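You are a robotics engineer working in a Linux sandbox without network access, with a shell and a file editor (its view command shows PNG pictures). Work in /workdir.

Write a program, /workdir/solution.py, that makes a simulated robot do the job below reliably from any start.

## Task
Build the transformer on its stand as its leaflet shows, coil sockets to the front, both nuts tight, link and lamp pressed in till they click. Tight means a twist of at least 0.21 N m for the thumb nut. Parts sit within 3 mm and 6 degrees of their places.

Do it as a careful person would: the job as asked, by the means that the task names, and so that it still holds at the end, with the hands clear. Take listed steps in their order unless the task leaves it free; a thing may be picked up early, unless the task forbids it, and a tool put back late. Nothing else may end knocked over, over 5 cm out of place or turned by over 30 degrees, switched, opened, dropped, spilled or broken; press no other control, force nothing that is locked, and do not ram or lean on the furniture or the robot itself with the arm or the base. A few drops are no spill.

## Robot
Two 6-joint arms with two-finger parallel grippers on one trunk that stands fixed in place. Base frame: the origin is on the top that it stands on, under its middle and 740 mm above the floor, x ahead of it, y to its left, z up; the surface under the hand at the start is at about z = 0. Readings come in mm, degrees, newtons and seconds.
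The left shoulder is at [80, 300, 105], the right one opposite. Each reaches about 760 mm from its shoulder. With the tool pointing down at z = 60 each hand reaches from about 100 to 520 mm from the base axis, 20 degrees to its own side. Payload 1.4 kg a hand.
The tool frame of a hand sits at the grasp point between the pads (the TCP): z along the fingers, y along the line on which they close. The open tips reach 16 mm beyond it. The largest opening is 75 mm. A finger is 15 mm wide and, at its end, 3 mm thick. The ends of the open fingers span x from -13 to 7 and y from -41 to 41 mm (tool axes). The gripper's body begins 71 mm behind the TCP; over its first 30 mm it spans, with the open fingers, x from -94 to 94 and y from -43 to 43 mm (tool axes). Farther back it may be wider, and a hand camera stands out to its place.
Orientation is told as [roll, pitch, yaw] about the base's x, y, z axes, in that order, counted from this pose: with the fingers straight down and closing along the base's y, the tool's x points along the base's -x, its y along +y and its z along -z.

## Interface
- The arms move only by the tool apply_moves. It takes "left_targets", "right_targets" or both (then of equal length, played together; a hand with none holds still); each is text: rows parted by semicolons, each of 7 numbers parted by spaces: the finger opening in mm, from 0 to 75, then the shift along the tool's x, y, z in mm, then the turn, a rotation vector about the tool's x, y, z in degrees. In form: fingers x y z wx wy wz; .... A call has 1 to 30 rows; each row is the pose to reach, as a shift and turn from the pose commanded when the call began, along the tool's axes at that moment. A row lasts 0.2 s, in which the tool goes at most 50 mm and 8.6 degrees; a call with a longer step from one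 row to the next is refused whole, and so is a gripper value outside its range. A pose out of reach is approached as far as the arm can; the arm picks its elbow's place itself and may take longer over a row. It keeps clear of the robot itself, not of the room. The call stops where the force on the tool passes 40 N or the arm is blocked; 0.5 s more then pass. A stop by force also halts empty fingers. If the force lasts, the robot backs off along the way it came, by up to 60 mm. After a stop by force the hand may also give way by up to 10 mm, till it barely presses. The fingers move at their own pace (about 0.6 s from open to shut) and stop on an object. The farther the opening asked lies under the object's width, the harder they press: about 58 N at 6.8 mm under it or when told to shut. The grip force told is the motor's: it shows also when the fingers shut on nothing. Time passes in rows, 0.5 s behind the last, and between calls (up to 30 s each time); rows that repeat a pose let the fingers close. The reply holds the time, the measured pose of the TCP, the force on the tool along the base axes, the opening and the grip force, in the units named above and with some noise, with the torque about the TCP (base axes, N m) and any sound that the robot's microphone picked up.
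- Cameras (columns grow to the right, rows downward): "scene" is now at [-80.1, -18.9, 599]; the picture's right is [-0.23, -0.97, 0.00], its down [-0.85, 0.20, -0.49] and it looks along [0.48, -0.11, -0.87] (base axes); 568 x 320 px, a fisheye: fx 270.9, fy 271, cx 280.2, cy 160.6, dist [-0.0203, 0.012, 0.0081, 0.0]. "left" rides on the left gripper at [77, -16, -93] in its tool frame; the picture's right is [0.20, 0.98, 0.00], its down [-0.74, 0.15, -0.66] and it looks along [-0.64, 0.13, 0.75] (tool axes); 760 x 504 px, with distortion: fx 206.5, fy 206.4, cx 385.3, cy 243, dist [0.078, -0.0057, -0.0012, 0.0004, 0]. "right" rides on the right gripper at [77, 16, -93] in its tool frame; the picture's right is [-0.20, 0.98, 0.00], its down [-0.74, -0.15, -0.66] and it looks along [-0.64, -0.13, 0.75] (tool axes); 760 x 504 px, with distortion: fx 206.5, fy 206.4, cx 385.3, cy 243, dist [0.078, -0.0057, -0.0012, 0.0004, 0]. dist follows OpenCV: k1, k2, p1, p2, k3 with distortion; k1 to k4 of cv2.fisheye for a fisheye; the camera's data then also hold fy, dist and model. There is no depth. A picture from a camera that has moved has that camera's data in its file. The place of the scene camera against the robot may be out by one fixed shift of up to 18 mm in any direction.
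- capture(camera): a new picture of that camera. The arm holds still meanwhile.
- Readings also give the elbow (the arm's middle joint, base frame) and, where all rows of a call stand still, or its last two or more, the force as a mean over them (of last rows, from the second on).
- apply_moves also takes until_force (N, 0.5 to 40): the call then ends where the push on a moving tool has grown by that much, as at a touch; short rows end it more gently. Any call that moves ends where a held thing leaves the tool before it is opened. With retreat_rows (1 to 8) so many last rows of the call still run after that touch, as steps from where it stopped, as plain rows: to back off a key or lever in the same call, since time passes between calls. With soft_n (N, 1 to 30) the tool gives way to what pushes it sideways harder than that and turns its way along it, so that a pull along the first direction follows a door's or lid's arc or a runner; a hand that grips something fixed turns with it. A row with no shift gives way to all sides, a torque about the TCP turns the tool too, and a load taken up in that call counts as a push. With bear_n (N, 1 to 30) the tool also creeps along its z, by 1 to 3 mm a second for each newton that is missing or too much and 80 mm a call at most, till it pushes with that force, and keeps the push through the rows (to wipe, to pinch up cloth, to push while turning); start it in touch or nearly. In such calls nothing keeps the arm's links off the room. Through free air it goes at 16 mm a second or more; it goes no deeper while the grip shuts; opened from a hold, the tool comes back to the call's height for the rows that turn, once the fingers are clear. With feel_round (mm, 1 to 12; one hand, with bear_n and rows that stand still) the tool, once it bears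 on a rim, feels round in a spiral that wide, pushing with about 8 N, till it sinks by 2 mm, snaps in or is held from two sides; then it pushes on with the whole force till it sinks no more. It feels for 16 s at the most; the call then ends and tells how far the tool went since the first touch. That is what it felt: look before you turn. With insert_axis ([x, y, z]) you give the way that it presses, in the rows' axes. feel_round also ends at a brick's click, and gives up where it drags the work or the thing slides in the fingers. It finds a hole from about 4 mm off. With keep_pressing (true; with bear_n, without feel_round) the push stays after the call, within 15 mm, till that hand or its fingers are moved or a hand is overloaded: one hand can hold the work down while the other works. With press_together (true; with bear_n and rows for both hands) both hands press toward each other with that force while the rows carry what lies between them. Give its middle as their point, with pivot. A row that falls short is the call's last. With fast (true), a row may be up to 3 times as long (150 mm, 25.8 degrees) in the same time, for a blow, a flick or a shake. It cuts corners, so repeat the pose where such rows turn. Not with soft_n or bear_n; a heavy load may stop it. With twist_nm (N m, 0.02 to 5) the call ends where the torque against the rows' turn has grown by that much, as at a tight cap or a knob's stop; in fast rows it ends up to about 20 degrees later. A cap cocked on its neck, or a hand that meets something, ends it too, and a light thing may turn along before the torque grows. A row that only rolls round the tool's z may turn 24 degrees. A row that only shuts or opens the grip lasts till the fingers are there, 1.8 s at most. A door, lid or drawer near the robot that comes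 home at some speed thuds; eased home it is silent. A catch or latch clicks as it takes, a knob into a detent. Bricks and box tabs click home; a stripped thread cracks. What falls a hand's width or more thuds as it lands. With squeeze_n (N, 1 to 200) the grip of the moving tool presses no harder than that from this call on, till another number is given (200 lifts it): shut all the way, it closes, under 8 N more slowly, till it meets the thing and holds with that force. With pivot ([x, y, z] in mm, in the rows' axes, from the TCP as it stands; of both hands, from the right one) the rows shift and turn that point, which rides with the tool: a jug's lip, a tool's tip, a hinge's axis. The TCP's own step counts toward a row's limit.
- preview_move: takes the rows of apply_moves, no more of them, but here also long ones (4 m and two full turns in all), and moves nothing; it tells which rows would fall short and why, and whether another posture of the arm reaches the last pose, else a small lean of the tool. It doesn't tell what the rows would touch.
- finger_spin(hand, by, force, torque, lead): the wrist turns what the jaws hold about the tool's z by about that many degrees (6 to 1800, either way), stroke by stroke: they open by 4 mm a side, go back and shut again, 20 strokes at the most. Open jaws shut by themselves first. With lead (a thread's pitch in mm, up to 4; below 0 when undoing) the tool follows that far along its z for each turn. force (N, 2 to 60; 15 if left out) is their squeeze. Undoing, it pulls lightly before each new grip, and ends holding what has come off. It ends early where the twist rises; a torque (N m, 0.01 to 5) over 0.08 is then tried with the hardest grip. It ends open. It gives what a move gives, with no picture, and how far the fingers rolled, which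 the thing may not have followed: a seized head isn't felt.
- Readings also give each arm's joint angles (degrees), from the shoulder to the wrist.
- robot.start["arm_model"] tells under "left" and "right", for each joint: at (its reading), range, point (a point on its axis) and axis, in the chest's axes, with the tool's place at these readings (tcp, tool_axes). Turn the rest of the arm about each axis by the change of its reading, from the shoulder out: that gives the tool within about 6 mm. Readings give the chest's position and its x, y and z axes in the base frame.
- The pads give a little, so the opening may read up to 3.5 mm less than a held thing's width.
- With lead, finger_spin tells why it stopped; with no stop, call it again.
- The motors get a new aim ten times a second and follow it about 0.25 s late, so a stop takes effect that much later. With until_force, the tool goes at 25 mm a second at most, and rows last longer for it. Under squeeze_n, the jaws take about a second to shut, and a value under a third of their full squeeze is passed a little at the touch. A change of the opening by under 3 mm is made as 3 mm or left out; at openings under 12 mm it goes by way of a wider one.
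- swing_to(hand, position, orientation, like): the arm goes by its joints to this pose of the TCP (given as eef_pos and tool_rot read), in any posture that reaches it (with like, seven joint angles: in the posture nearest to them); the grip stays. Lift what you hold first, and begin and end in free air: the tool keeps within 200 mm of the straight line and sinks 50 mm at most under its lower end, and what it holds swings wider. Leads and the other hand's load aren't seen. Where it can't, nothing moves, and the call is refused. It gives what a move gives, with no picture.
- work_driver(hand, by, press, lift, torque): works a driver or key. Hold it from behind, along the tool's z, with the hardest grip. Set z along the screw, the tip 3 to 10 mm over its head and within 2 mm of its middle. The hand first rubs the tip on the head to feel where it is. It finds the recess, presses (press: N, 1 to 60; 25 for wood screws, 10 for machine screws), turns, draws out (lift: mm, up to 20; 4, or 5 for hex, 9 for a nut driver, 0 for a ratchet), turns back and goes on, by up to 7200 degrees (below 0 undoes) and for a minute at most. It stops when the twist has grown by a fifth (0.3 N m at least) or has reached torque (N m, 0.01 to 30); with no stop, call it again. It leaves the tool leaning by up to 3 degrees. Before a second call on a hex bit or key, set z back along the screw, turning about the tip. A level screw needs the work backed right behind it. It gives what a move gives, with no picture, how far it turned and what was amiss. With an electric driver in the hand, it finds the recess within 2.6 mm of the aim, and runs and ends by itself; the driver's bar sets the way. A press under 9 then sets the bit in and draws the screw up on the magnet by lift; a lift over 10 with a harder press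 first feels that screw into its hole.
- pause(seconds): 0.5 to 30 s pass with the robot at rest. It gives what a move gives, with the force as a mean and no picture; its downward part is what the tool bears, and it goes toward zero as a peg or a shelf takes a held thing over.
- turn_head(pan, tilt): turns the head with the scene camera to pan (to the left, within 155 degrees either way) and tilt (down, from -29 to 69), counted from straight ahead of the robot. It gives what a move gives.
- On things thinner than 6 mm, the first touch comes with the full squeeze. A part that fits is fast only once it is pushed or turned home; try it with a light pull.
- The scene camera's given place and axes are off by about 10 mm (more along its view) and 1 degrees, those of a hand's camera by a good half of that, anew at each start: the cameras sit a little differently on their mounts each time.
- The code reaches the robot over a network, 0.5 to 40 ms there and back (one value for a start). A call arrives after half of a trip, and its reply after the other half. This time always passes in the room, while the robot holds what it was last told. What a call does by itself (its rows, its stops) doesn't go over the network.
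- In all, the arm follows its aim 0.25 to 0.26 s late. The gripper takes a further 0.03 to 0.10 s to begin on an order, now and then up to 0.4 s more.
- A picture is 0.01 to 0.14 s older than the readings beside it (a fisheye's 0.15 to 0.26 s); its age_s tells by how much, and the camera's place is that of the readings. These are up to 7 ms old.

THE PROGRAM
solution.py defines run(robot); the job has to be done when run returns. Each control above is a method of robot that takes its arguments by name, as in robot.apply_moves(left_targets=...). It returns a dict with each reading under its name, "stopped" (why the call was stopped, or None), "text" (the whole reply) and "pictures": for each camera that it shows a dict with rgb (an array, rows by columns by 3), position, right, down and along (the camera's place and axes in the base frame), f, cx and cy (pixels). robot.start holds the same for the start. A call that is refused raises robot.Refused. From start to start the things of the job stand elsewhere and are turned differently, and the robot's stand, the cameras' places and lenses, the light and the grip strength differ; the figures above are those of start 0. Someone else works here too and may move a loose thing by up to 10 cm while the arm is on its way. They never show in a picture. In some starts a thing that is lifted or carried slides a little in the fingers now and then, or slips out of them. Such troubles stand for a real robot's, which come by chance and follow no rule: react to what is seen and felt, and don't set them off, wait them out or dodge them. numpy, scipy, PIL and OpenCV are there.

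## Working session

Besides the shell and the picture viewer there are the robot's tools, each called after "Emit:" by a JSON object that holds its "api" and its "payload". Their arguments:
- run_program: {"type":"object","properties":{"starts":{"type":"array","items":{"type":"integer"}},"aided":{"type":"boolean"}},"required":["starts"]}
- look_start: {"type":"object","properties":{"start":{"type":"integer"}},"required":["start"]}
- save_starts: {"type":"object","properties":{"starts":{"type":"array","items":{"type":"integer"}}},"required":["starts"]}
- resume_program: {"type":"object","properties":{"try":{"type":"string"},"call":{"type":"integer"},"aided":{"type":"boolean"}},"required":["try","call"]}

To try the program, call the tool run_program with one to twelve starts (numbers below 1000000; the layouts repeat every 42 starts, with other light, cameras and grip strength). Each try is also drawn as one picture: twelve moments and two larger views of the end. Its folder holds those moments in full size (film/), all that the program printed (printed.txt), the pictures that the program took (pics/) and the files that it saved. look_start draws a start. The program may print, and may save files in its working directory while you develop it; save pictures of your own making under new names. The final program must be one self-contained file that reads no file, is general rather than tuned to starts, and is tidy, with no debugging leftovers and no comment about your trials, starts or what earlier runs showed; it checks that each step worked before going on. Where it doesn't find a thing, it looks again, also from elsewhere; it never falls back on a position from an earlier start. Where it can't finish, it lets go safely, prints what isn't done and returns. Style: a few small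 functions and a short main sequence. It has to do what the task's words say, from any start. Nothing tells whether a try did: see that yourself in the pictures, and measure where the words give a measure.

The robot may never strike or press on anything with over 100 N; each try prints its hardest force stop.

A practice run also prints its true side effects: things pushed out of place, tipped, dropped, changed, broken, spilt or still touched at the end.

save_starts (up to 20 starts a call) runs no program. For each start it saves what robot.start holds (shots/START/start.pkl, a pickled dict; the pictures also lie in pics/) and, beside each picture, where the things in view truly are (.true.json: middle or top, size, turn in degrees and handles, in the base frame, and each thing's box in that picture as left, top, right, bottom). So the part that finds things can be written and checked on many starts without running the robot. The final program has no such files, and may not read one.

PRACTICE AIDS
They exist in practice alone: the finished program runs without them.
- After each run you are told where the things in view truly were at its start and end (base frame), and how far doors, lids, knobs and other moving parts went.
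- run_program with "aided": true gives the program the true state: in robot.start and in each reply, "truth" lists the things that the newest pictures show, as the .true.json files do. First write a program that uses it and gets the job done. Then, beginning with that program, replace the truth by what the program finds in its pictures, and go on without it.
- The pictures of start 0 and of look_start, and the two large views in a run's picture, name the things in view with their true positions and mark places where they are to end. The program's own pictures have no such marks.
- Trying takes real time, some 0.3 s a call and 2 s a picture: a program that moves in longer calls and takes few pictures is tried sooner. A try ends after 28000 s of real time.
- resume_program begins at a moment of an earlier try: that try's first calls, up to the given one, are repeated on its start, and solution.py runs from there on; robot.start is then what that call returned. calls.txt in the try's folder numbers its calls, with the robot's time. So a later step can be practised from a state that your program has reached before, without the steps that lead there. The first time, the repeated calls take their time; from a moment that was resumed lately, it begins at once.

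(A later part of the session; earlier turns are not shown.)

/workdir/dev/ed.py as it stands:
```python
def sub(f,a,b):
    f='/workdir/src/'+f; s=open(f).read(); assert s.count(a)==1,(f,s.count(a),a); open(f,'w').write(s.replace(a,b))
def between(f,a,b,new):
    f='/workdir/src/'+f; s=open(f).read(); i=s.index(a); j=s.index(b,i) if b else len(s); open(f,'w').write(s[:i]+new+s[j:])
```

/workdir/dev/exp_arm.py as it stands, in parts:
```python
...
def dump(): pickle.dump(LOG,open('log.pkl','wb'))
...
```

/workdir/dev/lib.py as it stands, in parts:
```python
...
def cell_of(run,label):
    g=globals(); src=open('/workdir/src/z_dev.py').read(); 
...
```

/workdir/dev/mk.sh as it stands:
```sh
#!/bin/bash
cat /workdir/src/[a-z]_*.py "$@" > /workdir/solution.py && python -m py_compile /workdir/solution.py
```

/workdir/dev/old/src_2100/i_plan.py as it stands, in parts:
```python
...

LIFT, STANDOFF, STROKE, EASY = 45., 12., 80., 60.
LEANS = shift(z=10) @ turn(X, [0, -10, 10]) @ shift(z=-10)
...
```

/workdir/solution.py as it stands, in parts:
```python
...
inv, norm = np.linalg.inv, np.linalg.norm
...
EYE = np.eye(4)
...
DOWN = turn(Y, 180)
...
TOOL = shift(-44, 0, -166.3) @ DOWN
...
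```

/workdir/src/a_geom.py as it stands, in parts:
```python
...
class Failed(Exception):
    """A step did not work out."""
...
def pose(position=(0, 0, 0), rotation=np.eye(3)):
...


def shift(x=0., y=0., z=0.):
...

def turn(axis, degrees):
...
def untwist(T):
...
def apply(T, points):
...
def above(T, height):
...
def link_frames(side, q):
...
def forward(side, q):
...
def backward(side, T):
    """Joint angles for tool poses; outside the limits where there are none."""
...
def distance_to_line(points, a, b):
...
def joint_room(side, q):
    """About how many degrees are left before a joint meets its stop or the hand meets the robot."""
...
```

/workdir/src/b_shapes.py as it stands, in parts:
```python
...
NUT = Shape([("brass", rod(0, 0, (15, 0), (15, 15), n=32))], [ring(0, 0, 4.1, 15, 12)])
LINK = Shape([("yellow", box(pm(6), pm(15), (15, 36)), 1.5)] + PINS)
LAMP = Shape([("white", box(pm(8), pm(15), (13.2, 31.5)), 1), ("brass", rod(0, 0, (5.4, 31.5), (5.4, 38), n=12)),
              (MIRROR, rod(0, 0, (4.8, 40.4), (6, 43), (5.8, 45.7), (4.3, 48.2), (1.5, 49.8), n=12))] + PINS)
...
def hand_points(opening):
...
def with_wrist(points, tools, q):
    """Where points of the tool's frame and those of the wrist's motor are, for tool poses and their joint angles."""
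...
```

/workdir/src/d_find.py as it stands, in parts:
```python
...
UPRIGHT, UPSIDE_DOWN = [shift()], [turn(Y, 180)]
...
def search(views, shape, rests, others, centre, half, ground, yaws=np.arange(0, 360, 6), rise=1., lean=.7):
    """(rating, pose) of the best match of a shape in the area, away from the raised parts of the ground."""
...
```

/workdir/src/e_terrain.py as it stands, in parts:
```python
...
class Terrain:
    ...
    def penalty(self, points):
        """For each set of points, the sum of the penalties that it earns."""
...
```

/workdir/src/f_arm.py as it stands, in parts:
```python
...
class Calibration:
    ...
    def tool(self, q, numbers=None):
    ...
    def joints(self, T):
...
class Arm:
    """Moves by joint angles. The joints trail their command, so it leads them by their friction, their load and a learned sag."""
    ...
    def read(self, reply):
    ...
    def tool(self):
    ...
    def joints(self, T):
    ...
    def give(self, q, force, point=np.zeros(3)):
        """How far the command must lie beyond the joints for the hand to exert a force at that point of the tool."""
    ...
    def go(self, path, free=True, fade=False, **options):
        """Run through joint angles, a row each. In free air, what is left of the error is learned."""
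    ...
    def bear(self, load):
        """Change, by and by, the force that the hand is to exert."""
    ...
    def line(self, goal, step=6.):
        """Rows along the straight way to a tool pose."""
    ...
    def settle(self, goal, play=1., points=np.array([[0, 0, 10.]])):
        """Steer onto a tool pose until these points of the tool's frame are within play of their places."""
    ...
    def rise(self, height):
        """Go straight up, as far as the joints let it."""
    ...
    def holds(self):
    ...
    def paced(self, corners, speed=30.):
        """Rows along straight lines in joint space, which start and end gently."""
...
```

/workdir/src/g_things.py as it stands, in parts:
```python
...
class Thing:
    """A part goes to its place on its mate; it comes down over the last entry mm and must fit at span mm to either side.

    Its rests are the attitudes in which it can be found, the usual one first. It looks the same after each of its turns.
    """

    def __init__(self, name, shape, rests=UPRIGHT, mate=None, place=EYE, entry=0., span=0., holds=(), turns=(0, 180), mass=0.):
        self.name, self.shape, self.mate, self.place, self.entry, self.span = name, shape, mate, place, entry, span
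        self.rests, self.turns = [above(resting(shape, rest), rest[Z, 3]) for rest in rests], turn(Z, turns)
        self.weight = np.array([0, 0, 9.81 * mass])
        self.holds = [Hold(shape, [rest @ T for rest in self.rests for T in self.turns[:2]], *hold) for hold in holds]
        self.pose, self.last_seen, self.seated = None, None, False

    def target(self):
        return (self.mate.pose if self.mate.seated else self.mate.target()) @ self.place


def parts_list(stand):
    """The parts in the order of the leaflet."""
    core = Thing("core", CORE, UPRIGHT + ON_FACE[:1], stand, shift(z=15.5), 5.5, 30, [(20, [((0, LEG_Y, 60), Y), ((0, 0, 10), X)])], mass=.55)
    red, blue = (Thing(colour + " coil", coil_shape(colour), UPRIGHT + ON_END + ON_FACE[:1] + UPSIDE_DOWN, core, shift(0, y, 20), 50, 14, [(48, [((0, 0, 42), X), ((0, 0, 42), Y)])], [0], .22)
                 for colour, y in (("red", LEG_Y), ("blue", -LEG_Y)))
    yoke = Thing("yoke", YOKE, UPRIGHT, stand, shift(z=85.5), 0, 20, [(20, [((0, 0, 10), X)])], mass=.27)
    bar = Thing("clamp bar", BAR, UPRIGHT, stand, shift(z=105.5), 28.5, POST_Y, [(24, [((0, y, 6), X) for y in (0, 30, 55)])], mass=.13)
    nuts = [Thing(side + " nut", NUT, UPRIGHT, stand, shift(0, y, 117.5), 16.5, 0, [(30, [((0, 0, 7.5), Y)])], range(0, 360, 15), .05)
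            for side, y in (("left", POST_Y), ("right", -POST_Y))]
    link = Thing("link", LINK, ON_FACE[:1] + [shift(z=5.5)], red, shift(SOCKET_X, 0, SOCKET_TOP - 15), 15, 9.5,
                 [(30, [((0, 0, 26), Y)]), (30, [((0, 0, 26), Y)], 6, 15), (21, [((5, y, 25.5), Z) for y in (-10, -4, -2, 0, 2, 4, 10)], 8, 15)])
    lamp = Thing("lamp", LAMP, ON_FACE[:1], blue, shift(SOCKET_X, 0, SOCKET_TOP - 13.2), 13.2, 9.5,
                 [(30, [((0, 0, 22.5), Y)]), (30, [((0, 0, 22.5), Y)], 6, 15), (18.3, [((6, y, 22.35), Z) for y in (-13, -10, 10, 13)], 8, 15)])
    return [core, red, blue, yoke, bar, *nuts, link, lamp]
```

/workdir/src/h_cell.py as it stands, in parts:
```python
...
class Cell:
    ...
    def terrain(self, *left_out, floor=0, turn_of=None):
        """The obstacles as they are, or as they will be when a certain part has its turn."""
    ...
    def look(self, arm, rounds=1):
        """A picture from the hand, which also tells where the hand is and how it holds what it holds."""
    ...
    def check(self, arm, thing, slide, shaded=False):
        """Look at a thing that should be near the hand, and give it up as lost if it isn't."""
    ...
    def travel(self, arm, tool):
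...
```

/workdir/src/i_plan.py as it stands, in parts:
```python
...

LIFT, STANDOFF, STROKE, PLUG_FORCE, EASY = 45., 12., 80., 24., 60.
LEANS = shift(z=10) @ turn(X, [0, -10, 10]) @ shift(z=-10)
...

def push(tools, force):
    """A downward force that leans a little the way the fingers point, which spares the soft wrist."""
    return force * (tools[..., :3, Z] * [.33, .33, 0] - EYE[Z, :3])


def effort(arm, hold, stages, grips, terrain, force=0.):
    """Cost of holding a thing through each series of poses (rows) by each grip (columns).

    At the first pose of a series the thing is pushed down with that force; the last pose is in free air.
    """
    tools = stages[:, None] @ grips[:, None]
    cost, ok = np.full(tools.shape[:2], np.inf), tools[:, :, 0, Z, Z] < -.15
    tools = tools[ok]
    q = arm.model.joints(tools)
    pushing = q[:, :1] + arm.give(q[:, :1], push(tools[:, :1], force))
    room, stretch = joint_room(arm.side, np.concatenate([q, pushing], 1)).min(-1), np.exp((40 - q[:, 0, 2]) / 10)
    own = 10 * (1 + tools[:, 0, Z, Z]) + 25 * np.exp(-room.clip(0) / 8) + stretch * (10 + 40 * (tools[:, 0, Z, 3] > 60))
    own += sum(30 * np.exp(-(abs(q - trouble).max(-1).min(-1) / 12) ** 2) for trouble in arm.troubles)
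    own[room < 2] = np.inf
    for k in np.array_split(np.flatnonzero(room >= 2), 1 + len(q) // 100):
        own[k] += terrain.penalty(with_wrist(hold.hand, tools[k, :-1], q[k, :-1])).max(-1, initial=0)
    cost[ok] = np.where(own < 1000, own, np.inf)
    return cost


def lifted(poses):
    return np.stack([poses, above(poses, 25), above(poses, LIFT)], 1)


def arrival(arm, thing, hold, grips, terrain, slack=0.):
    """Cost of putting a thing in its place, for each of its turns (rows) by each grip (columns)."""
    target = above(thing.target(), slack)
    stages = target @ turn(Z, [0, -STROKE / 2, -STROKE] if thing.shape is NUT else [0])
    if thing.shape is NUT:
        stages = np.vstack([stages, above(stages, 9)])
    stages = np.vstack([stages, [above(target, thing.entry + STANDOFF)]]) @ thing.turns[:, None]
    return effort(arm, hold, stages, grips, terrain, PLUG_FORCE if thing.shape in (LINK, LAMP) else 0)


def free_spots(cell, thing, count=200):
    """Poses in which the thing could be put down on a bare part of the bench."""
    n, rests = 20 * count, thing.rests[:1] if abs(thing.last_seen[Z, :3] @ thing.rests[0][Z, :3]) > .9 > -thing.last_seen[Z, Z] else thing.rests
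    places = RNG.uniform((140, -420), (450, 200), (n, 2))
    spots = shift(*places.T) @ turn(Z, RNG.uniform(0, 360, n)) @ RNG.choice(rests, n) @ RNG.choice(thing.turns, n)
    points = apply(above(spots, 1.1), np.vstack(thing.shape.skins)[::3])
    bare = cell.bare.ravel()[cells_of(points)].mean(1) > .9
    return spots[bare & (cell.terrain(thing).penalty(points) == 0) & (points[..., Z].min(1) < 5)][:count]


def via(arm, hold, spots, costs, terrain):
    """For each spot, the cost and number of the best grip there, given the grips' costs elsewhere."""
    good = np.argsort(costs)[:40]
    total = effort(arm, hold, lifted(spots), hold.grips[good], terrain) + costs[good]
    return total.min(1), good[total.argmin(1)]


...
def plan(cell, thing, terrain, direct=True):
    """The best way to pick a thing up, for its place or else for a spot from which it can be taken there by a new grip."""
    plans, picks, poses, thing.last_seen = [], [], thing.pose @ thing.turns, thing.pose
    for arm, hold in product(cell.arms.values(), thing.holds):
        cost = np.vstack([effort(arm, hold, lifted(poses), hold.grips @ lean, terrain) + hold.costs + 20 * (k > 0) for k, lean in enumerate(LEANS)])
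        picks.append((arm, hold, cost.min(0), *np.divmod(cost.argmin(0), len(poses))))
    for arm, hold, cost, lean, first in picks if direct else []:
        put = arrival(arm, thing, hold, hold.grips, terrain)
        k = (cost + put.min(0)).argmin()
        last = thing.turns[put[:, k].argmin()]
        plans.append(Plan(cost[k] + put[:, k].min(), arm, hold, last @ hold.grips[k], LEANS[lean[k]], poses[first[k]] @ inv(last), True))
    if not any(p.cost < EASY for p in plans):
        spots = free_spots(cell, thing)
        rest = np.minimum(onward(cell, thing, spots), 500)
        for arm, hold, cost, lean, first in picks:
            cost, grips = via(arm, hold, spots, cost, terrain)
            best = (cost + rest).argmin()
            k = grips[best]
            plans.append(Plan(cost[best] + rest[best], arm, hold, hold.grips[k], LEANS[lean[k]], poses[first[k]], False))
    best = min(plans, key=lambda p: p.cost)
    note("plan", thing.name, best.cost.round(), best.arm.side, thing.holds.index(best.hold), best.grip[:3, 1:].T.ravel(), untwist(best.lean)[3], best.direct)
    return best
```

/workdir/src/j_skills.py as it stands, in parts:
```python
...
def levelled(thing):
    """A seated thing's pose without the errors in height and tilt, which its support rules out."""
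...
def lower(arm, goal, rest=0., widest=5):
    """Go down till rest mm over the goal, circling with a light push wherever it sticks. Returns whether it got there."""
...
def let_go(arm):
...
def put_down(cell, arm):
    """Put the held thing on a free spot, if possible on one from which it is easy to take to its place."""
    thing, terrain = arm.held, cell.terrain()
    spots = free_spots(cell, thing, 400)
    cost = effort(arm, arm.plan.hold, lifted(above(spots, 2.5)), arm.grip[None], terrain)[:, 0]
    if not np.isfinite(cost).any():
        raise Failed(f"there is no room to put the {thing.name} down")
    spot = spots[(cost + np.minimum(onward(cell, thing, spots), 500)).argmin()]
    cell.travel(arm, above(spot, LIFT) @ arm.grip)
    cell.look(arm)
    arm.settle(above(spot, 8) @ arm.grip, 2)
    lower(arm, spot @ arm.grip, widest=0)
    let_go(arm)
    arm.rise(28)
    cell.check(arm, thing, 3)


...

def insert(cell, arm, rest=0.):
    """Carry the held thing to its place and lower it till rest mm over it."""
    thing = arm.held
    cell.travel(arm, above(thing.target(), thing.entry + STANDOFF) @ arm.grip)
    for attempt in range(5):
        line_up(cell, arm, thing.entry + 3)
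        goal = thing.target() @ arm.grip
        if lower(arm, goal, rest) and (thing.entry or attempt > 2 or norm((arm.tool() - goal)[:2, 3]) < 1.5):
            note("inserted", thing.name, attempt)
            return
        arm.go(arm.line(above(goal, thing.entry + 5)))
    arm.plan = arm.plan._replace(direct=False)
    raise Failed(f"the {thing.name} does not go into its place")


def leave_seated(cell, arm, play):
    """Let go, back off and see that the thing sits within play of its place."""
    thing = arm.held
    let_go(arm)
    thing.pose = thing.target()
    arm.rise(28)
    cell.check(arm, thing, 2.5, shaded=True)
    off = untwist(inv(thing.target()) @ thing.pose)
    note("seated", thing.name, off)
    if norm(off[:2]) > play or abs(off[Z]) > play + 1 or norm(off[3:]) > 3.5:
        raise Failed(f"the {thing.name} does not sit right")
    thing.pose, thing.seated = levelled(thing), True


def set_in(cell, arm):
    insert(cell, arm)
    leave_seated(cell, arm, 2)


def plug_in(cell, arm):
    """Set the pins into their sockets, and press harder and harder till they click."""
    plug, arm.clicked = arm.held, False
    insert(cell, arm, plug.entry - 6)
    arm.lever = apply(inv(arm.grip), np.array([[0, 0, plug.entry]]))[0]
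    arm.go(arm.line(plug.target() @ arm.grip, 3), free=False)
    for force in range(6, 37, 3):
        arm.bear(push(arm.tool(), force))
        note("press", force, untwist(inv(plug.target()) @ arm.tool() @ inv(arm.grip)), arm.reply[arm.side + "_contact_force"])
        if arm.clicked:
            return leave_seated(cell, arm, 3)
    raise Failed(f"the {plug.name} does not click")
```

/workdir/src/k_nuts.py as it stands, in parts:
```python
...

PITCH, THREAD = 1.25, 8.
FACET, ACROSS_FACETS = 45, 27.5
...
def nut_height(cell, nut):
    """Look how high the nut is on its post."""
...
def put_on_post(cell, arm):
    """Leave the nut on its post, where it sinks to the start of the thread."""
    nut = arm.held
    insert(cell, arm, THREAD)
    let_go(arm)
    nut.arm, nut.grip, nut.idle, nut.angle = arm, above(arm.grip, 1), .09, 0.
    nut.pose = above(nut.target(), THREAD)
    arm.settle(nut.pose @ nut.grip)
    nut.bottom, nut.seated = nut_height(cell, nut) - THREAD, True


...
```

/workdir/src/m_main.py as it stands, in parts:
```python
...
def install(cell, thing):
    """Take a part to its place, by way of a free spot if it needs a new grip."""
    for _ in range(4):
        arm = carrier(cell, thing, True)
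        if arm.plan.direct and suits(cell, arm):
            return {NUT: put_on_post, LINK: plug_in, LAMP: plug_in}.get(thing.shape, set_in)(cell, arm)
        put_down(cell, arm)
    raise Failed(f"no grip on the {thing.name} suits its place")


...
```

```bash
cd /workdir; export OMP_NUM_THREADS=1 OPENBLAS_NUM_THREADS=1; cat > dev/z19.py <<'E'
exec(open('/workdir/dev/lib.py').read())
def gaps(q):
    frames = link_frames("right", q)
    balls = np.concatenate([apply(frames[5] @ TOOL, HAND_BALLS[:, :3]), apply(frames[4], np.array([[81., 0, 0]]))], -2)
    shoulder, over, elbow = (apply(frames[1], np.array([[0., 0, z]])) for z in (0, 1, 264))
    g=np.array([distance_to_line(balls, a, b) - radius for a, b, radius in TRUNK + [(shoulder, over, 43), (shoulder, elbow, 32)]])-np.r_[HAND_BALLS[:, 3], 38]
    return round(g.min()),tuple(int(i) for i in np.unravel_index(g.argmin(),g.shape))
c=cell_of('020_start36','tight'); a=c.arms['right']
for t in c.parts[-2:]:
    ter=c.terrain(t,turn_of=t); h=t.holds[0]; T=(t.target()@t.turns[:,None]@h.grips).reshape(-1,4,4); tilt=np.degrees(np.arccos(-T[:,2,2])); q=a.model.joints(T)
    pen=ter.penalty(with_wrist(h.hand,T,q)); ok=(pen<1000)&(T[:,0,2]>0)&(abs(q[:,5])<118)
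    print(t.name,t.target()[:3,3])
    for k in np.arange(22.5,83,7.5):
        i=np.flatnonzero(ok&(abs(tilt-k)<1))
        if not len(i): continue
        i=i[joint_room('right',q[i]).argmax()]
        print(k,q[i].round(),pen[i],gaps(q[i]),end=' | ')
        for sl in (0,.33,.6,.9):
            qq=q[i]+a.give(q[i],21*(T[i,:3,2]*[sl,sl,0]-[0,0,1])); print(sl,gaps(qq)[0],int(joint_room('right',qq)),qq[2:4].round(),end=' ')
        print(gaps(qq)[1])
E
python dev/z19.py; grep -h "^press\|^plan l" runs/020_start{9,5,36,7}/notes.txt | cut -c1-110
```

```text
link [ 311.17 -250.64   44.5 ]
37.5 [ 23. -31. 141.  34.  16.  18.] 40 (44, (6, 0)) | 0 -5 -4 [146.  47.] 0.33 7 1 [145.  42.] 0.6 19 7 [145.  38.] 0.9 33 14 [144.  34.] (6, 0)
45.0 [ 26. -37. 148.  27.  20.  18.] 40 (40, (6, 0)) | 0 -16 -9 [154.  42.] 0.33 -2 -3 [153.  37.] 0.6 10 2 [152.  33.] 0.9 25 10 [152.  28.] (6, 0)
52.5 [ 29. -43. 155.  19.  25.  18.] 40 (40, (6, 0)) | 0 -28 -15 [161.  37.] 0.33 -16 -9 [160.  32.] 0.6 -3 -3 [159.  28.] 0.9 13 4 [159.  23.] (0, 0)
60.0 [ 34. -52. 161.  15.  31.  18.] 10 (34, (0, 0)) | 0 -49 -26 [167.  34.] 0.33 -34 -18 [166.  30.] 0.6 -21 -12 [166.  26.] 0.9 -6 -5 [165.  22.] (0, 0)
67.5 [ 39. -58. 168.   8.  37.  17.] 10 (28, (6, 2)) | 0 -32 -17 [174.  28.] 0.33 -25 -14 [174.  24.] 0.6 -18 -10 [173.  21.] 0.9 -9 -6 [173.  18.] (0, 0)
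75.0 [ 44. -64. 175.  -1.  44.  14.] 40 (4, (6, 2)) | 0 -37 -20 [181.  20.] 0.33 -33 -18 [181.  17.] 0.6 -29 -16 [181.  14.] 0.9 -25 -14 [180.  12.] (6, 2)
lamp [ 311.43 -321.47   46.3 ]
52.5 [ -0. -51. 158.  20.   2.  -1.] 40 (8, (6, 0)) | 0 -31 -17 [164.  40.] 0.33 -23 -13 [163.  34.] 0.6 -17 -10 [162.  30.] 0.9 -7 -5 [162.  25.] (6, 0)
60.0 [ -0. -60. 164.  15.   2.  -1.] 10 (14, (6, 0)) | 0 -62 -32 [171.  38.] 0.33 -44 -23 [170.  32.] 0.6 -28 -16 [170.  28.] 0.9 -11 -7 [169.  23.] (0, 0)
plan link 41.0 right 0 [  0.     1.    -0.     0.97  -0.    -0.26 -14.01   0.    29.75] 0.0 True
plan lamp 24.0 right 0 [  0.     1.    -0.     0.87  -0.    -0.5  -10.83   0.    28.75] 0.0 True
plan left nut 21.0 right 0 [-1.    0.    0.    0.    0.5  -0.87 -0.   -6.25 18.33] 0.0 True
plan left nut 21.0 left 0 [  0.     1.    -0.     0.71  -0.    -0.71 -10.25   0.    17.75] 0.0 True
plan link 41.0 right 0 [  0.     1.     0.     0.97   0.    -0.26 -14.01   0.    29.75] 0.0 True
press 6 [-0.86  0.69 -1.01  0.17  0.28  0.6 ] [-0.3, -0.1, 6.4]
press 9 [-1.44  1.59 -2.63  0.23  0.67  0.56] [0.6, -1.4, 9.3]
press 12 [-1.9   1.23 -3.93 -0.21  0.9   0.72] [1.8, -2.4, 12.0]
press 15 [-2.35  1.06 -5.5  -0.46  1.16  0.71] [1.4, -0.9, 13.3]
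plan lamp 24.0 right 0 [  0.     1.    -0.     0.87  -0.    -0.5  -10.83   0.    28.75] 0.0 True
press 6 [-1.22 -0.21 -1.24 -0.03  0.26  0.49] [-0.6, -3.0, 5.7]
press 9 [-1.94  0.07 -2.77  0.02  0.56  0.5 ] [0.0, 0.7, 8.7]
press 12 [-2.96 -0.68 -4.1  -0.26  0.79  0.51] [1.7, 0.9, 9.3]
press 15 [-3.88 -0.62 -6.53 -0.58  1.16  0.86] [0.8, -1.9, 14.4]
press 18 [-4.76 -0.31 -7.89 -0.43  1.44  0.93] [0.7, 1.5, 14.6]
plan link 29.0 right 0 [  0.     1.    -0.     0.71  -0.    -0.71 -12.02   0.    38.02] 0.0 True
plan lamp 28.0 right 0 [  0.     1.     0.     0.92   0.    -0.38 -11.55   0.    27.28] 0.0 True
plan left nut 21.0 right 0 [-1.    0.    0.    0.    0.5  -0.87 -0.   -7.25 20.06] 0.0 True
plan link 29.0 right 0 [  0.     1.    -0.     0.71  -0.    -0.71 -12.02   0.    38.02] 0.0 True
press 6 [ 0.37  1.28 -0.02  0.38 -0.02  0.03] [-1.3, -2.1, 6.2]
press 9 [ 0.01  0.89 -0.72  0.32  0.08 -0.  ] [-0.4, 1.4, 8.9]
press 12 [-1.05 -0.06 -2.02  0.03  0.39  0.07] [-0.4, -1.5, 11.1]
press 15 [-1.63 -0.48 -2.84  0.03  0.49  0.1 ] [-0.3, -1.4, 13.6]
press 18 [-2.13 -0.65 -3.85 -0.19  0.7   0.23] [-0.2, -0.6, 15.4]
plan lamp 28.0 right 0 [  0.     1.     0.     0.92   0.    -0.38 -11.55   0.    27.28] 0.0 True
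press 6 [ 0.2   0.32 -1.08  0.38 -0.09 -0.01] [1.3, 1.7, 6.3]
press 9 [-0.46  0.7  -2.27  0.52  0.11  0.21] [0.9, 1.0, 7.8]
press 12 [-1.13  0.75 -3.3   0.32  0.44  0.33] [-1.1, 2.0, 10.3]
press 15 [-1.77  0.41 -4.63  0.18  0.66  0.46] [0.0, 2.6, 13.5]
press 18 [-2.5   0.46 -7.01 -0.06  0.97  0.45] [1.8, 2.0, 14.5]
press 21 [ -4.48   0.6  -10.89  -0.22   1.62   1.09] [1.7, 4.0, 14.1]
plan link 26.0 right 0 [  0.     1.    -0.     0.71  -0.    -0.71 -10.25   0.    36.25] 0.0 True
plan lamp 34.0 right 0 [ -0.    -1.     0.     0.99   0.     0.13 -10.41   0.    21.13] 0.0 False
plan left nut 17.0 right 0 [-0.71  0.71  0.    0.18  0.18 -0.97 -3.11 -3.11 23.92] 0.0 True
plan link 26.0 right 0 [  0.     1.    -0.     0.71  -0.    -0.71 -10.25   0.    36.25] 0.0 True
press 6 [-0.67  0.82 -0.04  0.15  0.48  0.2 ] [-0.9, -0.3, 7.8]
press 9 [-1.39  1.13 -2.06  0.21  0.69  0.28] [1.1, 0.2, 10.3]
press 12 [-2.73  0.94 -3.48  0.21  0.89  0.38] [-0.9, 0.6, 10.6]
press 6 [-0.6   0.75 -0.33 -0.12  0.55  0.05] [-1.1, 0.3, 7.9]
press 9 [-1.58  1.18 -2.44 -0.05  0.65  0.24] [-1.6, -2.8, 9.5]
press 12 [-2.46  1.62 -3.39 -0.06  1.05  0.41] [-1.8, -0.5, 13.2]
press 6 [-0.81  1.15 -0.51  0.01  0.58  0.28] [-1.6, -0.7, 8.1]
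press 9 [-1.44  0.89 -2.98 -0.14  1.07  0.16] [-1.7, 1.6, 11.6]
press 12 [-3.21  1.8  -3.91 -0.02  1.47  0.65] [-3.4, 0.8, 11.7]
press 6 [-0.81  0.67  0.73 -0.4   0.36  0.29] [-0.6, -0.8, 5.5]
press 9 [-1.52  0.79 -0.62 -0.42  0.77  0.22] [1.0, 2.2, 8.4]
press 12 [-3.31  1.28 -3.16 -0.29  1.27  0.5 ] [-1.3, -0.6, 8.8]
plan link 52.0 right 0 [  0.     1.     0.     0.79   0.     0.61 -13.49   0.    15.65] 0.0 False
plan lamp 40.0 right 0 [ 0.    1.    0.   -0.99  0.   -0.13 16.85  0.   24.72] 0.0 False
plan left nut 18.0 right 0 [-0.71  0.71  0.    0.18  0.18 -0.97 -3.11 -3.11 23.92] 0.0 True
plan link 52.0 right 0 [  0.     1.     0.     0.79   0.     0.61 -13.49   0.    15.65] 0.0 False
plan link 32.0 right 0 [  0.     1.    -0.     0.87  -0.    -0.5  -12.56   0.    33.25] 0.0 True
press 6 [-2.97  0.69 -3.07 -0.06  0.88  0.65] [-1.0, 1.2, 5.4]
press 6 [-3.85  1.36 -3.3  -0.28  1.06  0.8 ] [-3.7, 1.7, 8.1]
plan link 26.0 right 0 [  0.     1.     0.     0.79   0.    -0.61 -11.5    0.    34.83] 0.0 True
press 6 [-3.66  0.74 -2.4   0.    1.17  0.2 ] [-0.4, 0.4, 8.0]
press 9 [-4.5   1.32 -3.41 -0.04  1.38  0.42] [-1.9, -1.5, 8.7]
```

```bash
cd /workdir; export OMP_NUM_THREADS=1 OPENBLAS_NUM_THREADS=1; cat > /tmp/e4.py <<'E'
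exec(open('/workdir/dev/ed.py').read())
between('i_plan.py','def push(','def lifted(','''def push(tools, force):
    """A downward force that leans a little the way the fingers point, which spares the soft wrist."""
    return force * (tools[..., :3, Z] * [.25, .25, 0] - EYE[Z, :3])


def effort(arm, hand, stages, grips, terrain, force=0.):
    """Cost of following a thing through each series of poses (rows) in each grip (columns), for the given points of the hand.

    At the first pose of a series the hand pushes down with that force; the last pose is in free air.
    """
    tools = stages[:, None] @ grips[:, None]
    cost, ok = np.full(tools.shape[:2], np.inf), tools[:, :, 0, Z, Z] < -.15
    tools = tools[ok]
    q = arm.model.joints(tools)
    pushing = [q[:, :1] + arm.give(q[:, :1], push(tools[:, :1], force))] if force else []
    room, stretch = joint_room(arm.side, np.concatenate([q] + pushing, 1)).min(-1), np.exp((40 - q[:, 0, 2]) / 10)
    own = 10 * (1 + tools[:, 0, Z, Z]) + 25 * np.exp(-room.clip(0) / 8) + stretch * (10 + 40 * (tools[:, 0, Z, 3] > 60))
    own += sum(30 * np.exp(-(abs(q - trouble).max(-1).min(-1) / 12) ** 2) for trouble in arm.troubles)
    own[room < 2] = np.inf
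    for k in np.array_split(np.flatnonzero(room >= 2), 1 + len(q) // 100):
        own[k] += terrain.penalty(with_wrist(hand, tools[k, :-1], q[k, :-1])).max(-1, initial=0)
    cost[ok] = np.where(own < 1000, own, np.inf)
    return cost


''')
between('i_plan.py','def arrival(','def free_spots(','''def arrival(arm, thing, hold, grips, terrain, slack=0.):
    """Cost of putting a thing in its place, for each of its turns (rows) in each grip (columns)."""
    target = above(thing.target(), slack)
    stages = [above(target, thing.proud)]
    if thing.shape is NUT:
        stages = [above(target, height) @ turn(Z, angle) for height in (0, thing.proud) for angle in (0, -STROKE / 2, -STROKE)]
    return effort(arm, hold.hand, np.array(stages + [above(target, thing.entry + STANDOFF)]) @ thing.turns[:, None], grips, terrain)


''')
sub('i_plan.py','LIFT, STANDOFF, STROKE, PLUG_FORCE, EASY = 45., 12., 80., 24., 60.','LIFT, STANDOFF, STROKE, EASY = 45., 12., 80., 60.')
sub('i_plan.py','effort(arm, hold, lifted(spots)','effort(arm, hold.hand, lifted(spots)')
sub('i_plan.py','effort(arm, hold, lifted(poses)','effort(arm, hold.hand, lifted(poses)')
sub('j_skills.py','effort(arm, arm.plan.hold, lifted','effort(arm, arm.plan.hold.hand, lifted')
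sub('g_things.py','''    Its rests are the attitudes in which it can be found, the usual one first. It looks the same after each of its turns.
    """

    def __init__(self, name, shape, rests=UPRIGHT, mate=None, place=EYE, entry=0., span=0., holds=(), turns=(0, 180), mass=0.):
        self.name, self.shape, self.mate, self.place, self.entry, self.span = name, shape, mate, place, entry, span
''','''    It stands proud by so many mm till it is screwed or pressed home. Its rests are the attitudes in which it can be found,
    the usual one first. It looks the same after each of its turns.
    """

    def __init__(self, name, shape, rests=UPRIGHT, mate=None, place=EYE, entry=0., span=0., holds=(), turns=(0, 180), mass=0., proud=0.):
        self.name, self.shape, self.mate, self.place, self.entry, self.span, self.proud = name, shape, mate, place, entry, span, proud
''')
sub('g_things.py','range(0, 360, 15), .05)','range(0, 360, 15), .05, 8)')
sub('g_things.py','-2, 0, 2, 4, 10)], 8, 15)])','-2, 0, 2, 4, 10)], 8, 15)], proud=4)')
sub('g_things.py','(-13, -10, 10, 13)], 8, 15)])','(-13, -10, 10, 13)], 8, 15)], proud=4)')
sub('k_nuts.py','PITCH, THREAD = 1.25, 8.','PITCH = 1.25')
sub('k_nuts.py','insert(cell, arm, THREAD)','insert(cell, arm)')
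sub('k_nuts.py','above(nut.target(), THREAD)','above(nut.target(), nut.proud)')
sub('k_nuts.py','nut_height(cell, nut) - THREAD','nut_height(cell, nut) - nut.proud')
sub('j_skills.py','''def insert(cell, arm, rest=0.):
    """Carry the held thing to its place and lower it till rest mm over it."""''','''def insert(cell, arm):
    """Carry the held thing to its place and lower it as far as it goes by itself."""''')
sub('j_skills.py','lower(arm, goal, rest) and','lower(arm, goal, thing.proud) and')
between('j_skills.py','def leave_seated',None,'''def set_in(cell, arm):
    """Put the held thing in its place, back off and see that it sits there."""
    thing = arm.held
    insert(cell, arm)
    let_go(arm)
    place = thing.pose = above(thing.target(), thing.proud)
    arm.rise(28)
    cell.check(arm, thing, 2.5, shaded=True)
    off = untwist(inv(place) @ thing.pose)
    note("seated", thing.name, off)
    if norm(off[:2]) > 2 or abs(off[Z]) > 3 + thing.proud / 2 or norm(off[3:]) > 3.5 + thing.proud / 2:
        raise Failed(f"the {thing.name} does not sit right")
    thing.pose, thing.seated = above(levelled(thing), thing.proud), True


def press_home(cell, plug):
    """Press on both ends of a plug with the fingertips, harder and harder till it clicks."""
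    tips, opening, top = np.array([6., 0, 16]), 19, plug.shape.solids[0][1][:, Z].max()
    grips = (shift([[-3], [-1.5], [0]], 0, top) @ turn(Y, np.arange(-60, -14, 2.5)) @ DOWN @ pose(-tips)).reshape(-1, 4, 4)
    terrain, options = cell.terrain(plug), []
    for arm in cell.arms.values():
        cost = effort(arm, hand_points(opening), lifted(plug.target()[None]), grips, terrain, 24)[0]
        options.append((cost.min(), arm, grips[cost.argmin()]))
    cost, arm, grip = min(options, key=lambda option: option[0])
    note("pressing", plug.name, cost, arm.side, untwist(grip @ DOWN))
    if not np.isfinite(cost):
        raise Failed(f"no hand can press on the {plug.name}")
    arm.opening, arm.lever, arm.clicked = opening, tips, False
    cell.travel(arm, above(plug.pose @ grip, 32))
    cell.look(arm)
    arm.settle(above(plug.pose @ grip, 22), 2)
    cell.look(arm)
    arm.settle(above(plug.pose @ grip, 4), .8)
    arm.go(arm.line(above(plug.pose @ grip, -plug.proud), 3), free=False)
    for force in range(6, 37, 3):
        arm.bear(push(arm.tool(), force))
        note("press", force, untwist(inv(plug.target()) @ arm.tool() @ inv(grip)), arm.reply[arm.side + "_contact_force"])
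        if arm.clicked:
            plug.pose = levelled(plug)
            return
    raise Failed(f"the {plug.name} does not click")
''')
sub('m_main.py','''            return {NUT: put_on_post, LINK: plug_in, LAMP: plug_in}.get(thing.shape, set_in)(cell, arm)''','''            return (put_on_post if thing.shape is NUT else set_in)(cell, arm)''')
E
python /tmp/e4.py; cat > dev/z18.py <<'E'
exec(open('/workdir/dev/lib.py').read())
import os
def note(*a):
    if a[0]=='plan': print('  ',*a[1:])
for r in sys.argv[1:]:
    ck='tight' if os.path.exists(f'/workdir/runs/{r}/ck_tight.pkl') else 'survey'
    c=cell_of(r,ck); print(r,ck,c.stand.pose[:2,3],list(c.arms))
    for t in c.parts[-2:]:
        ter=c.terrain(t,turn_of=t)
        for a in c.arms.values():
            h=t.holds[0]; t0=time.time(); put=arrival(a,t,h,h.grips,ter).min(0); tilt=np.degrees(np.arccos(-h.grips[:,2,2]))
            print('  ',t.name,a.side,{int(round(k)):float(put[abs(tilt-k)<1].min().round()) for k in np.arange(30,80,7.5) if (abs(tilt-k)<1).any()},end=' ')
            tips, opening, top = np.array([6., 0, 16]), 19, t.shape.solids[0][1][:, Z].max()
            grips = (shift([[-3], [-1.5], [0]], 0, top) @ turn(Y, np.arange(-60, -14, 2.5)) @ DOWN @ pose(-tips)).reshape(-1, 4, 4)
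            cost=effort(a, hand_points(opening), lifted(t.target()[None]), grips, ter, 24)[0]; print(cost.reshape(3,-1).min(0)[6:].round(),cost.argmin()//19)
        if t.pose is not None: plan(c,t,ter)
E
python dev/z18.py 020_start{36,7,18} > /tmp/a.txt & python dev/z18.py 020_start{40,11,9} > /tmp/b.txt; wait; cat /tmp/a.txt /tmp/b.txt
```

```text
020_start36 tight [ 346.07 -285.87] ['right']
   link right {30: inf, 38: 44.0, 45: 16.0, 52: 17.0, 60: 19.0, 68: 26.0, 75: inf} [inf inf inf inf 27. 22. 47. 45. inf inf inf inf inf] 0
   link 28.0 right 0 [  0.     1.     0.     0.71   0.    -0.71 -10.25   0.    36.25] 0.0 True
   lamp right {45: inf, 52: inf, 60: inf, 68: inf, 75: inf} [inf inf inf inf inf inf inf inf inf inf inf inf inf] 0
   lamp 513.0 right 0 [ 0.    1.    0.   -0.92  0.    0.38 11.55  0.   17.72] 0.0 False
020_start7 tight [ 334.34 -283.87] ['right']
   link right {30: inf, 38: 14.0, 45: 15.0, 52: 16.0, 60: 19.0, 68: 25.0, 75: inf} [inf inf inf inf 26. 21. 47. 45. inf inf inf inf inf] 0
   link 53.0 right 0 [  0.     1.     0.     0.79   0.     0.61 -13.49   0.    15.65] 0.0 False
   lamp right {45: inf, 52: inf, 60: inf, 68: inf, 75: inf} [inf inf inf inf inf inf inf inf inf inf inf inf inf] 0
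   lamp 513.0 right 0 [  0.    -1.     0.     0.99   0.    -0.13 -16.85   0.    24.72] 0.0 False
020_start18 tight [ 345.85 -164.71] ['right', 'left']
   link right {30: inf, 38: 12.0, 45: 13.0, 52: 14.0, 60: 16.0, 68: 10.0, 75: 14.0} [15. 14. 13. 12. 12. 42. 42. inf inf inf inf inf inf] 1
   link left {30: 18.0, 38: 17.0, 45: 17.0, 52: 17.0, 60: 19.0, 68: 14.0, 75: 16.0} [19. 21. 23. 26. 30. 68. inf inf inf inf inf inf inf] 0
   link 22.0 right 0 [  0.     1.     0.     0.92   0.    -0.38 -15.71   0.    32.51] 0.0 True
   lamp right {45: inf, 52: 15.0, 60: 18.0, 68: 15.0, 75: 27.0} [inf 31. 25. 21. 18. 46. inf inf inf inf inf inf inf] 0
   lamp left {45: inf, 52: inf, 60: 86.0, 68: 53.0, 75: inf} [inf inf inf inf inf inf inf inf inf inf inf inf inf] 0
   lamp 31.0 right 0 [ 0.    1.    0.    0.79  0.   -0.61 -9.92  0.   30.11] 0.0 True
020_start40 tight [ 325.91 -163.47] ['right', 'left']
   link right {30: inf, 38: 12.0, 45: 13.0, 52: 14.0, 60: 16.0, 68: 18.0, 75: 14.0} [15. 14. 13. 12. 12. 12. 42. 42. inf inf inf inf inf] 0
   link left {30: 18.0, 38: 17.0, 45: 17.0, 52: 16.0, 60: 17.0, 68: 18.0, 75: 14.0} [20. 22. 26. 31. 39. inf inf inf inf inf inf inf inf] 0
   link 26.0 right 0 [  0.     1.    -0.     0.71  -0.    -0.71 -10.25   0.    36.25] 0.0 True
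   lamp right {45: inf, 52: 15.0, 60: 18.0, 68: 23.0, 75: 27.0} [inf 30. 24. 20. 17. 45. 44. inf inf inf inf inf inf] 1
   lamp left {45: 66.0, 52: 84.0, 60: 67.0, 68: 36.0, 75: 29.0} [inf inf inf inf inf inf inf inf inf inf inf inf inf] 0
   lamp 35.0 left 0 [  0.    -1.     0.     0.92   0.    -0.38 -11.55   0.    27.28] 0.0 False
020_start11 survey [ 292.86 -121.2 ] ['right', 'left']
   link right {30: 17.0, 38: 16.0, 45: 13.0, 52: 15.0, 60: 16.0, 68: 10.0, 75: 22.0} [13. 13. 13. 13. 12. 12. 42. inf inf inf inf inf inf] 0
   link left {30: 15.0, 38: 15.0, 45: 14.0, 52: 15.0, 60: 16.0, 68: 10.0, 75: 13.0} [15. 15. 15. 15. 16. 16. 47. inf inf inf inf inf inf] 0
   link 44.0 right 0 [  0.     1.     0.     0.71   0.    -0.71 -12.02   0.    38.02] 0.0 True
   lamp right {45: 19.0, 52: 15.0, 60: 17.0, 68: 11.0, 75: 13.0} [21. 18. 15. 14. 13. 42. 42. inf inf inf inf inf inf] 0
   lamp left {45: 61.0, 52: 23.0, 60: 28.0, 68: 29.0, 75: 64.0} [29. 33. 39. inf inf inf inf inf inf inf inf inf inf] 0
   lamp 44.0 left 0 [ 0.    1.    0.   -0.79  0.   -0.61  9.92  0.   30.11] 0.0 False
020_start9 tight [345.46 -58.97] ['right', 'left']
   link right {30: 22.0, 38: 20.0, 45: 13.0, 52: 14.0, 60: 15.0, 68: 17.0, 75: 12.0} [13. 13. 13. 12. 12. 12. 42. inf inf inf inf inf inf] 0
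   link left {30: 21.0, 38: 21.0, 45: 13.0, 52: 14.0, 60: 15.0, 68: 17.0, 75: 11.0} [13. 13. 13. 13. 13. 14. 44. inf inf inf inf inf inf] 0
   link 36.0 right 0 [  0.     1.     0.     0.97   0.    -0.26 -16.42   0.    30.4 ] 0.0 True
   lamp right {45: 29.0, 52: 14.0, 60: 16.0, 68: 9.0, 75: 12.0} [13. 13. 13. 12. 12. 12. 42. inf inf inf inf inf inf] 0
   lamp left {45: 18.0, 52: 15.0, 60: 16.0, 68: 9.0, 75: 12.0} [15. 16. 17. 18. 20. 23. 57. inf inf inf inf inf inf] 0
   lamp 22.0 right 0 [  0.     1.     0.     0.92   0.    -0.38 -15.71   0.    29.01] 0.0 True
```

```bash
cd /workdir; export OMP_NUM_THREADS=1 OPENBLAS_NUM_THREADS=1; cat > dev/z19.py <<'E'
exec(open('/workdir/dev/lib.py').read())
def gaps(q):
    frames = link_frames("right", q)
    balls = np.concatenate([apply(frames[5] @ TOOL, HAND_BALLS[:, :3]), apply(frames[4], np.array([[81., 0, 0]]))], -2)
    shoulder, over, elbow = (apply(frames[1], np.array([[0., 0, z]])) for z in (0, 1, 264))
    g=np.array([distance_to_line(balls, a, b) - radius for a, b, radius in TRUNK + [(shoulder, over, 43), (shoulder, elbow, 32)]])-np.r_[HAND_BALLS[:, 3], 38]
    return round(g.min()),*(int(i) for i in np.unravel_index(g.argmin(),g.shape))
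for r in ('020_start36','020_start7'):
  c=cell_of(r,'tight'); a=c.arms['right']; print(r,a.model.numbers[6:12])
  t=c.parts[-1]; ter=c.terrain(t,turn_of=t); h=t.holds[0]
  for H in (4,8):
    T=(above(t.target(),H)@t.turns[:,None]@h.grips).reshape(-1,4,4); tilt=np.degrees(np.arccos(-T[:,2,2])); q=a.model.joints(T)
    pen=ter.penalty(with_wrist(h.hand,T,q)); ok=(pen<1000)&(T[:,0,2]>0)&(abs(q[:,5])<118)
    for k in np.arange(22.5,70,7.5):
        for i in np.flatnonzero(ok&(abs(tilt-k)<1))[:3]:
            print(H,k,(T[i]-t.target())[:3,3].round(1),q[i].round()[1:4],pen[i],gaps(q[i]),gaps(a.model.joints(above(T[i],25-H))))
  tips, opening, top = np.array([6., 0, 16]), 19, 31.5
  for k in np.arange(40,20,-2.5):
    T=t.target()@shift(-3,0,top)@turn(Y,-k)@DOWN@pose(-tips); q=a.model.joints(T)
    print(k,q.round()[1:4],ter.penalty(with_wrist(hand_points(19),T,q)),gaps(q),gaps(a.model.joints(above(T,35))),[[gaps(q+a.give(q,F*(T[:3,2]*[sl,sl,0]-[0,0,1]),tips))[0] for sl in (0,.25,.5)] for F in (18,24)])
E
python dev/z19.py
```

```text
020_start36 [-0.1   0.55  0.03 -0.11 -2.32  0.99]
4 52.5 [-9.9  0.  34.1] [-51. 157.  21.] 40 (7, 6, 0) (5, 6, 0)
4 52.5 [-11.5   0.1  35.3] [-51. 157.  22.] 10 (5, 6, 0) (3, 6, 0)
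4 52.5 [-13.5   0.1  36.8] [-52. 156.  23.] 10 (3, 6, 0) (2, 6, 0)
4 60.0 [-10.8   0.   32.8] [-60. 164.  16.] 10 (12, 6, 0) (6, 6, 0)
4 60.0 [-12.6   0.1  33.8] [-61. 163.  17.] 10 (10, 6, 0) (4, 6, 0)
4 60.0 [-14.7   0.1  35. ] [-62. 163.  18.] 10 (8, 6, 0) (1, 6, 0)
8 52.5 [-9.9  0.  38.1] [-51. 156.  22.] 40 (6, 6, 0) (5, 6, 0)
8 52.5 [-11.5   0.1  39.3] [-51. 156.  23.] 10 (4, 6, 0) (3, 6, 0)
8 52.5 [-13.5   0.1  40.8] [-52. 156.  24.] 10 (2, 6, 0) (2, 6, 0)
8 60.0 [-10.8   0.   36.8] [-60. 163.  17.] 10 (11, 6, 0) (6, 6, 0)
8 60.0 [-12.6   0.1  37.8] [-61. 162.  18.] 10 (9, 6, 0) (4, 6, 0)
8 60.0 [-14.7   0.1  39. ] [-61. 162.  19.] 10 (6, 6, 0) (1, 6, 0)
40.0 [-37. 143.  34.] 10 (15, 6, 0) (31, 6, 0) [[-36, -27, -16], [-46, -39, -25]]
37.5 [-35. 141.  36.] 10 (19, 6, 0) (36, 6, 0) [[-28, -19, -9], [-38, -30, -18]]
35.0 [-32. 139.  38.] 10 (24, 6, 0) (42, 6, 0) [[-19, -11, -2], [-28, -21, -10]]
32.5 [-29. 136.  40.] 40 (29, 6, 0) (48, 6, 0) [[-10, -3, 6], [-19, -12, -1]]
30.0 [-27. 134.  42.] 1040 (34, 6, 0) (54, 6, 0) [[0, 6, 14], [-9, -2, 7]]
27.5 [-24. 132.  45.] 1040 (39, 6, 0) (60, 6, 0) [[9, 14, 21], [1, 7, 16]]
25.0 [-21. 130.  47.] 1040 (45, 6, 0) (66, 6, 0) [[18, 23, 29], [10, 16, 24]]
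22.5 [-19. 127.  49.] 1040 (51, 6, 0) (70, 7, 0) [[27, 31, 37], [20, 25, 32]]
020_start7 [-0.04  0.46  0.18  1.39 -2.35 -1.74]
4 52.5 [-9.9 -0.1 34.1] [-53. 157.  22.] 10 (5, 6, 0) (4, 6, 0)
4 52.5 [-11.5  -0.1  35.3] [-54. 157.  23.] 10 (3, 6, 0) (3, 6, 0)
4 52.5 [-13.5  -0.1  36.8] [-54. 156.  24.] 10 (1, 6, 0) (1, 6, 0)
4 60.0 [-10.8  -0.1  32.7] [-63. 163.  18.] 10 (10, 6, 0) (4, 6, 0)
4 60.0 [-12.6  -0.1  33.7] [-63. 163.  19.] 10 (8, 6, 0) (2, 6, 0)
4 60.0 [-14.7  -0.2  35. ] [-64. 163.  20.] 10 (5, 6, 0) (0, 6, 0)
8 52.5 [-9.9 -0.1 38.1] [-53. 156.  23.] 10 (4, 6, 0) (4, 6, 0)
8 52.5 [-11.5  -0.1  39.3] [-54. 156.  24.] 10 (3, 6, 0) (3, 6, 0)
8 52.5 [-13.5  -0.1  40.8] [-54. 156.  25.] 10 (0, 6, 0) (1, 6, 0)
8 60.0 [-10.8  -0.1  36.7] [-62. 162.  18.] 10 (8, 6, 0) (4, 6, 0)
8 60.0 [-12.6  -0.1  37.7] [-63. 162.  19.] 10 (6, 6, 0) (2, 6, 0)
8 60.0 [-14.7  -0.2  39. ] [-64. 162.  20.] 10 (4, 6, 0) (0, 6, 0)
40.0 [-39. 143.  34.] 10 (14, 6, 0) (31, 6, 0) [[-37, -28, -18], [-45, -40, -28]]
37.5 [-36. 141.  36.] 10 (19, 6, 0) (37, 6, 0) [[-29, -21, -11], [-37, -31, -20]]
35.0 [-34. 139.  38.] 10 (23, 6, 0) (42, 6, 0) [[-20, -13, -4], [-29, -23, -12]]
32.5 [-31. 137.  40.] 10 (28, 6, 0) (48, 6, 0) [[-11, -4, 4], [-20, -14, -4]]
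30.0 [-28. 135.  42.] 40 (33, 6, 0) (54, 6, 0) [[-2, 4, 11], [-10, -4, 5]]
27.5 [-26. 132.  44.] 1040 (39, 6, 0) (60, 6, 0) [[7, 12, 19], [-1, 5, 13]]
25.0 [-23. 130.  46.] 1040 (44, 6, 0) (66, 6, 0) [[16, 21, 27], [8, 14, 21]]
22.5 [-20. 128.  48.] 1040 (50, 6, 0) (70, 7, 0) [[25, 29, 34], [18, 23, 29]]
```

```bash
cd /workdir; cat > dev/x8.py <<'E'
import re
def run(robot):
    a = Arm(robot, "right"); a.rise(60)
    def goto(q): a.go(np.vstack([a.paced([np.array(q, float)]), q]), fade=True)
    goto([0, -10, 100, 60, 0, 0])
    out = []
    def scan(T, label):
        path = list(forward("right", np.linspace(backward("right", a.command), backward("right", shift(45) @ T), 5)[1:])) + [shift(x) @ T for x in np.arange(45, -30.1, -3)]
        text = ";".join(" ".join(f"{v:.3f}" for v in (40, *row)) for row in untwist(inv(a.command) @ np.array(path)))
        r = robot.preview_move(right_targets=text)["text"]; m = re.search(r"rows? (\d+)", r); k = int(m.group(1)) - 1 if m else None
        out.append((np.array(path), r))
        return "-" if k is None else f"{45 - 3 * (k - 4)}({2 * joint_room('right', backward('right', path[k])) + 4:.0f}{'j' if 'joint' in r[:160] else ''})"
    for y in (-305, -295, -315):
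        for tilt in (45, 52.5, 60, 67.5):
            print(y, tilt, [scan(shift(300.5, y, 68.8 + h) @ turn(Y, -tilt) @ DOWN @ shift(z=-12.5), 0) for h in (4, 16, 26, 40)])
    for yaw in (0, -10, -20, -30, 10, 20, 30):
        row = []
        for tilt in (32.5, 37.5, 42.5):
            T = shift(300.5, -305, 77.8) @ turn(Z, yaw) @ turn(Y, -tilt) @ DOWN @ shift(-6, 0, -16); q = backward("right", T)
            row.append(scan(forward("right", q + a.give(q, push(T, 21), np.array([6., 0, 16]))), 0))
        print(yaw, row)
    print(out[0][1][:400])
    pickle.dump(out, open("probe.pkl", "wb"))
E
dev/mk.sh dev/x8.py
```

```text
(no output)
```

Emit:
{"api": "run_program", "payload": {"starts": [36], "aided": true}}

```text
start 36: the program ran to its end; ended at 6 s after 71 calls; force stops 0; side effects: none; picture: runs/022_start36/film.png
truly, at the start (base frame, mm): iron core middle [414.0, -4.0, 35.0], turned -175.0 degrees; red coil middle [187.0, -333.0, 23.0], turned -77.0 degrees; blue coil middle [257.0, -53.0, 23.0], turned 84.0 degrees; iron yoke middle [474.0, -418.0, 10.0], turned -140.0 degrees; clamp bar middle [473.0, -188.0, 6.0], turned -100.0 degrees; thumb nut middle [357.0, -123.0, 8.0], turned 96.0 degrees; thumb nut middle [279.0, -455.0, 8.0], turned 153.0 degrees; yellow bridging link middle [348.0, -440.0, 24.0], turned -77.0 degrees; white lamp block middle [95.0, -445.0, 8.0], turned -151.0 degrees; five keycap middle [235.0, -641.0, 7.0], turned -114.0 degrees; three keycap middle [234.0, -694.0, 7.0], turned -67.0 degrees; minus keycap middle [288.0, -638.0, 7.0], turned -70.0 degrees; equals keycap middle [288.0, -696.0, 7.0], turned -62.0 degrees; seven keycap middle [337.0, -638.0, 7.0], turned -69.0 degrees; red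 patch lead middle [368.0, 145.0, 3.0]; six keycap middle [338.0, -696.0, 7.0], turned -94.0 degrees
truly, at the end (base frame, mm): iron core middle [414.0, -4.0, 35.0], turned -175.0 degrees; red coil middle [187.0, -333.0, 23.0], turned -77.0 degrees; blue coil middle [257.0, -53.0, 23.0], turned 84.0 degrees; iron yoke middle [474.0, -418.0, 10.0], turned -140.0 degrees; clamp bar middle [473.0, -188.0, 6.0], turned -100.0 degrees; thumb nut middle [357.0, -123.0, 8.0], turned 96.0 degrees; thumb nut middle [279.0, -455.0, 8.0], turned 153.0 degrees; yellow bridging link middle [348.0, -440.0, 24.0], turned -77.0 degrees; white lamp block middle [95.0, -445.0, 8.0], turned -151.0 degrees; red patch lead middle [368.0, 145.0, 3.0]; red banana plug middle [261.0, 165.0, 6.0], turned -90.0 degrees; half adder chart middle [629.0, 310.0, 133.0], turned -90.0 degrees; red banana plug middle [261.0, 125.0, 6.0], turned -90.0 degrees; small beech holder middle [355.0, -470.0, 10.0], turned -77.0 degrees; green patch lead middle [368.0, 67.0, 3.0]; green banana plug middle [261.0, 87.0, 6.0], turned -90.0 degrees
-305 45 ['-15(-8)', '-15(-6)', '-15(-3)', '-21(-2)']
-305 52.5 ['-15(-8)', '-12(-8)', '-12(-8)', '-15(-8)']
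-305 60 ['-27(-11)', '-18(-9)', '-15(-10)', '-12(-9)']
-305 67.5 ['-', '-', '-30(-13)', '-18(-9)']
-295 45 ['-18(-8)', '-18(-7)', '-18(-4)', '-24(-2)']
-295 52.5 ['-15(-6)', '-12(-6)', '-12(-6)', '-15(-6)']
-295 60 ['-', '-21(-10)', '-15(-8)', '-12(-6)']
-295 67.5 ['-', '-', '-', '-21(-10)']
-315 45 ['-15(-9)', '-15(-7)', '-15(-4)', '-21(-3)']
-315 52.5 ['-15(-10)', '-12(-9)', '-12(-9)', '-15(-9)']
-315 60 ['-27(-12)', '-18(-10)', '-12(-8)', '-12(-10)']
-315 67.5 ['-', '-', '-27(-11)', '-18(-10)']
0 ['3(-2)', '24(-1)', '36(-4)']
-10 ['-15(-6)', '9(-3)', '24(-4)']
-20 ['-', '-30(-9)', '-12(-10)']
-30 ['-', '-', '-']
10 ['3(-3)', '21(-5)', '36(-5)']
20 ['-9(-4)', '9(-5)', '27(-3)']
30 ['-', '-24(-8)', '-6(-7)']
right hand would fall short: row 25, 26, 27, 28, 29, 30 (row 25: the arm would meet the robot's body; short by 4.0 mm and 0.0 degrees; no clear posture reaches the last pose from here; it does with the tool turned by [-21.0, 0.0, -21.0] degrees about the base axes)
```

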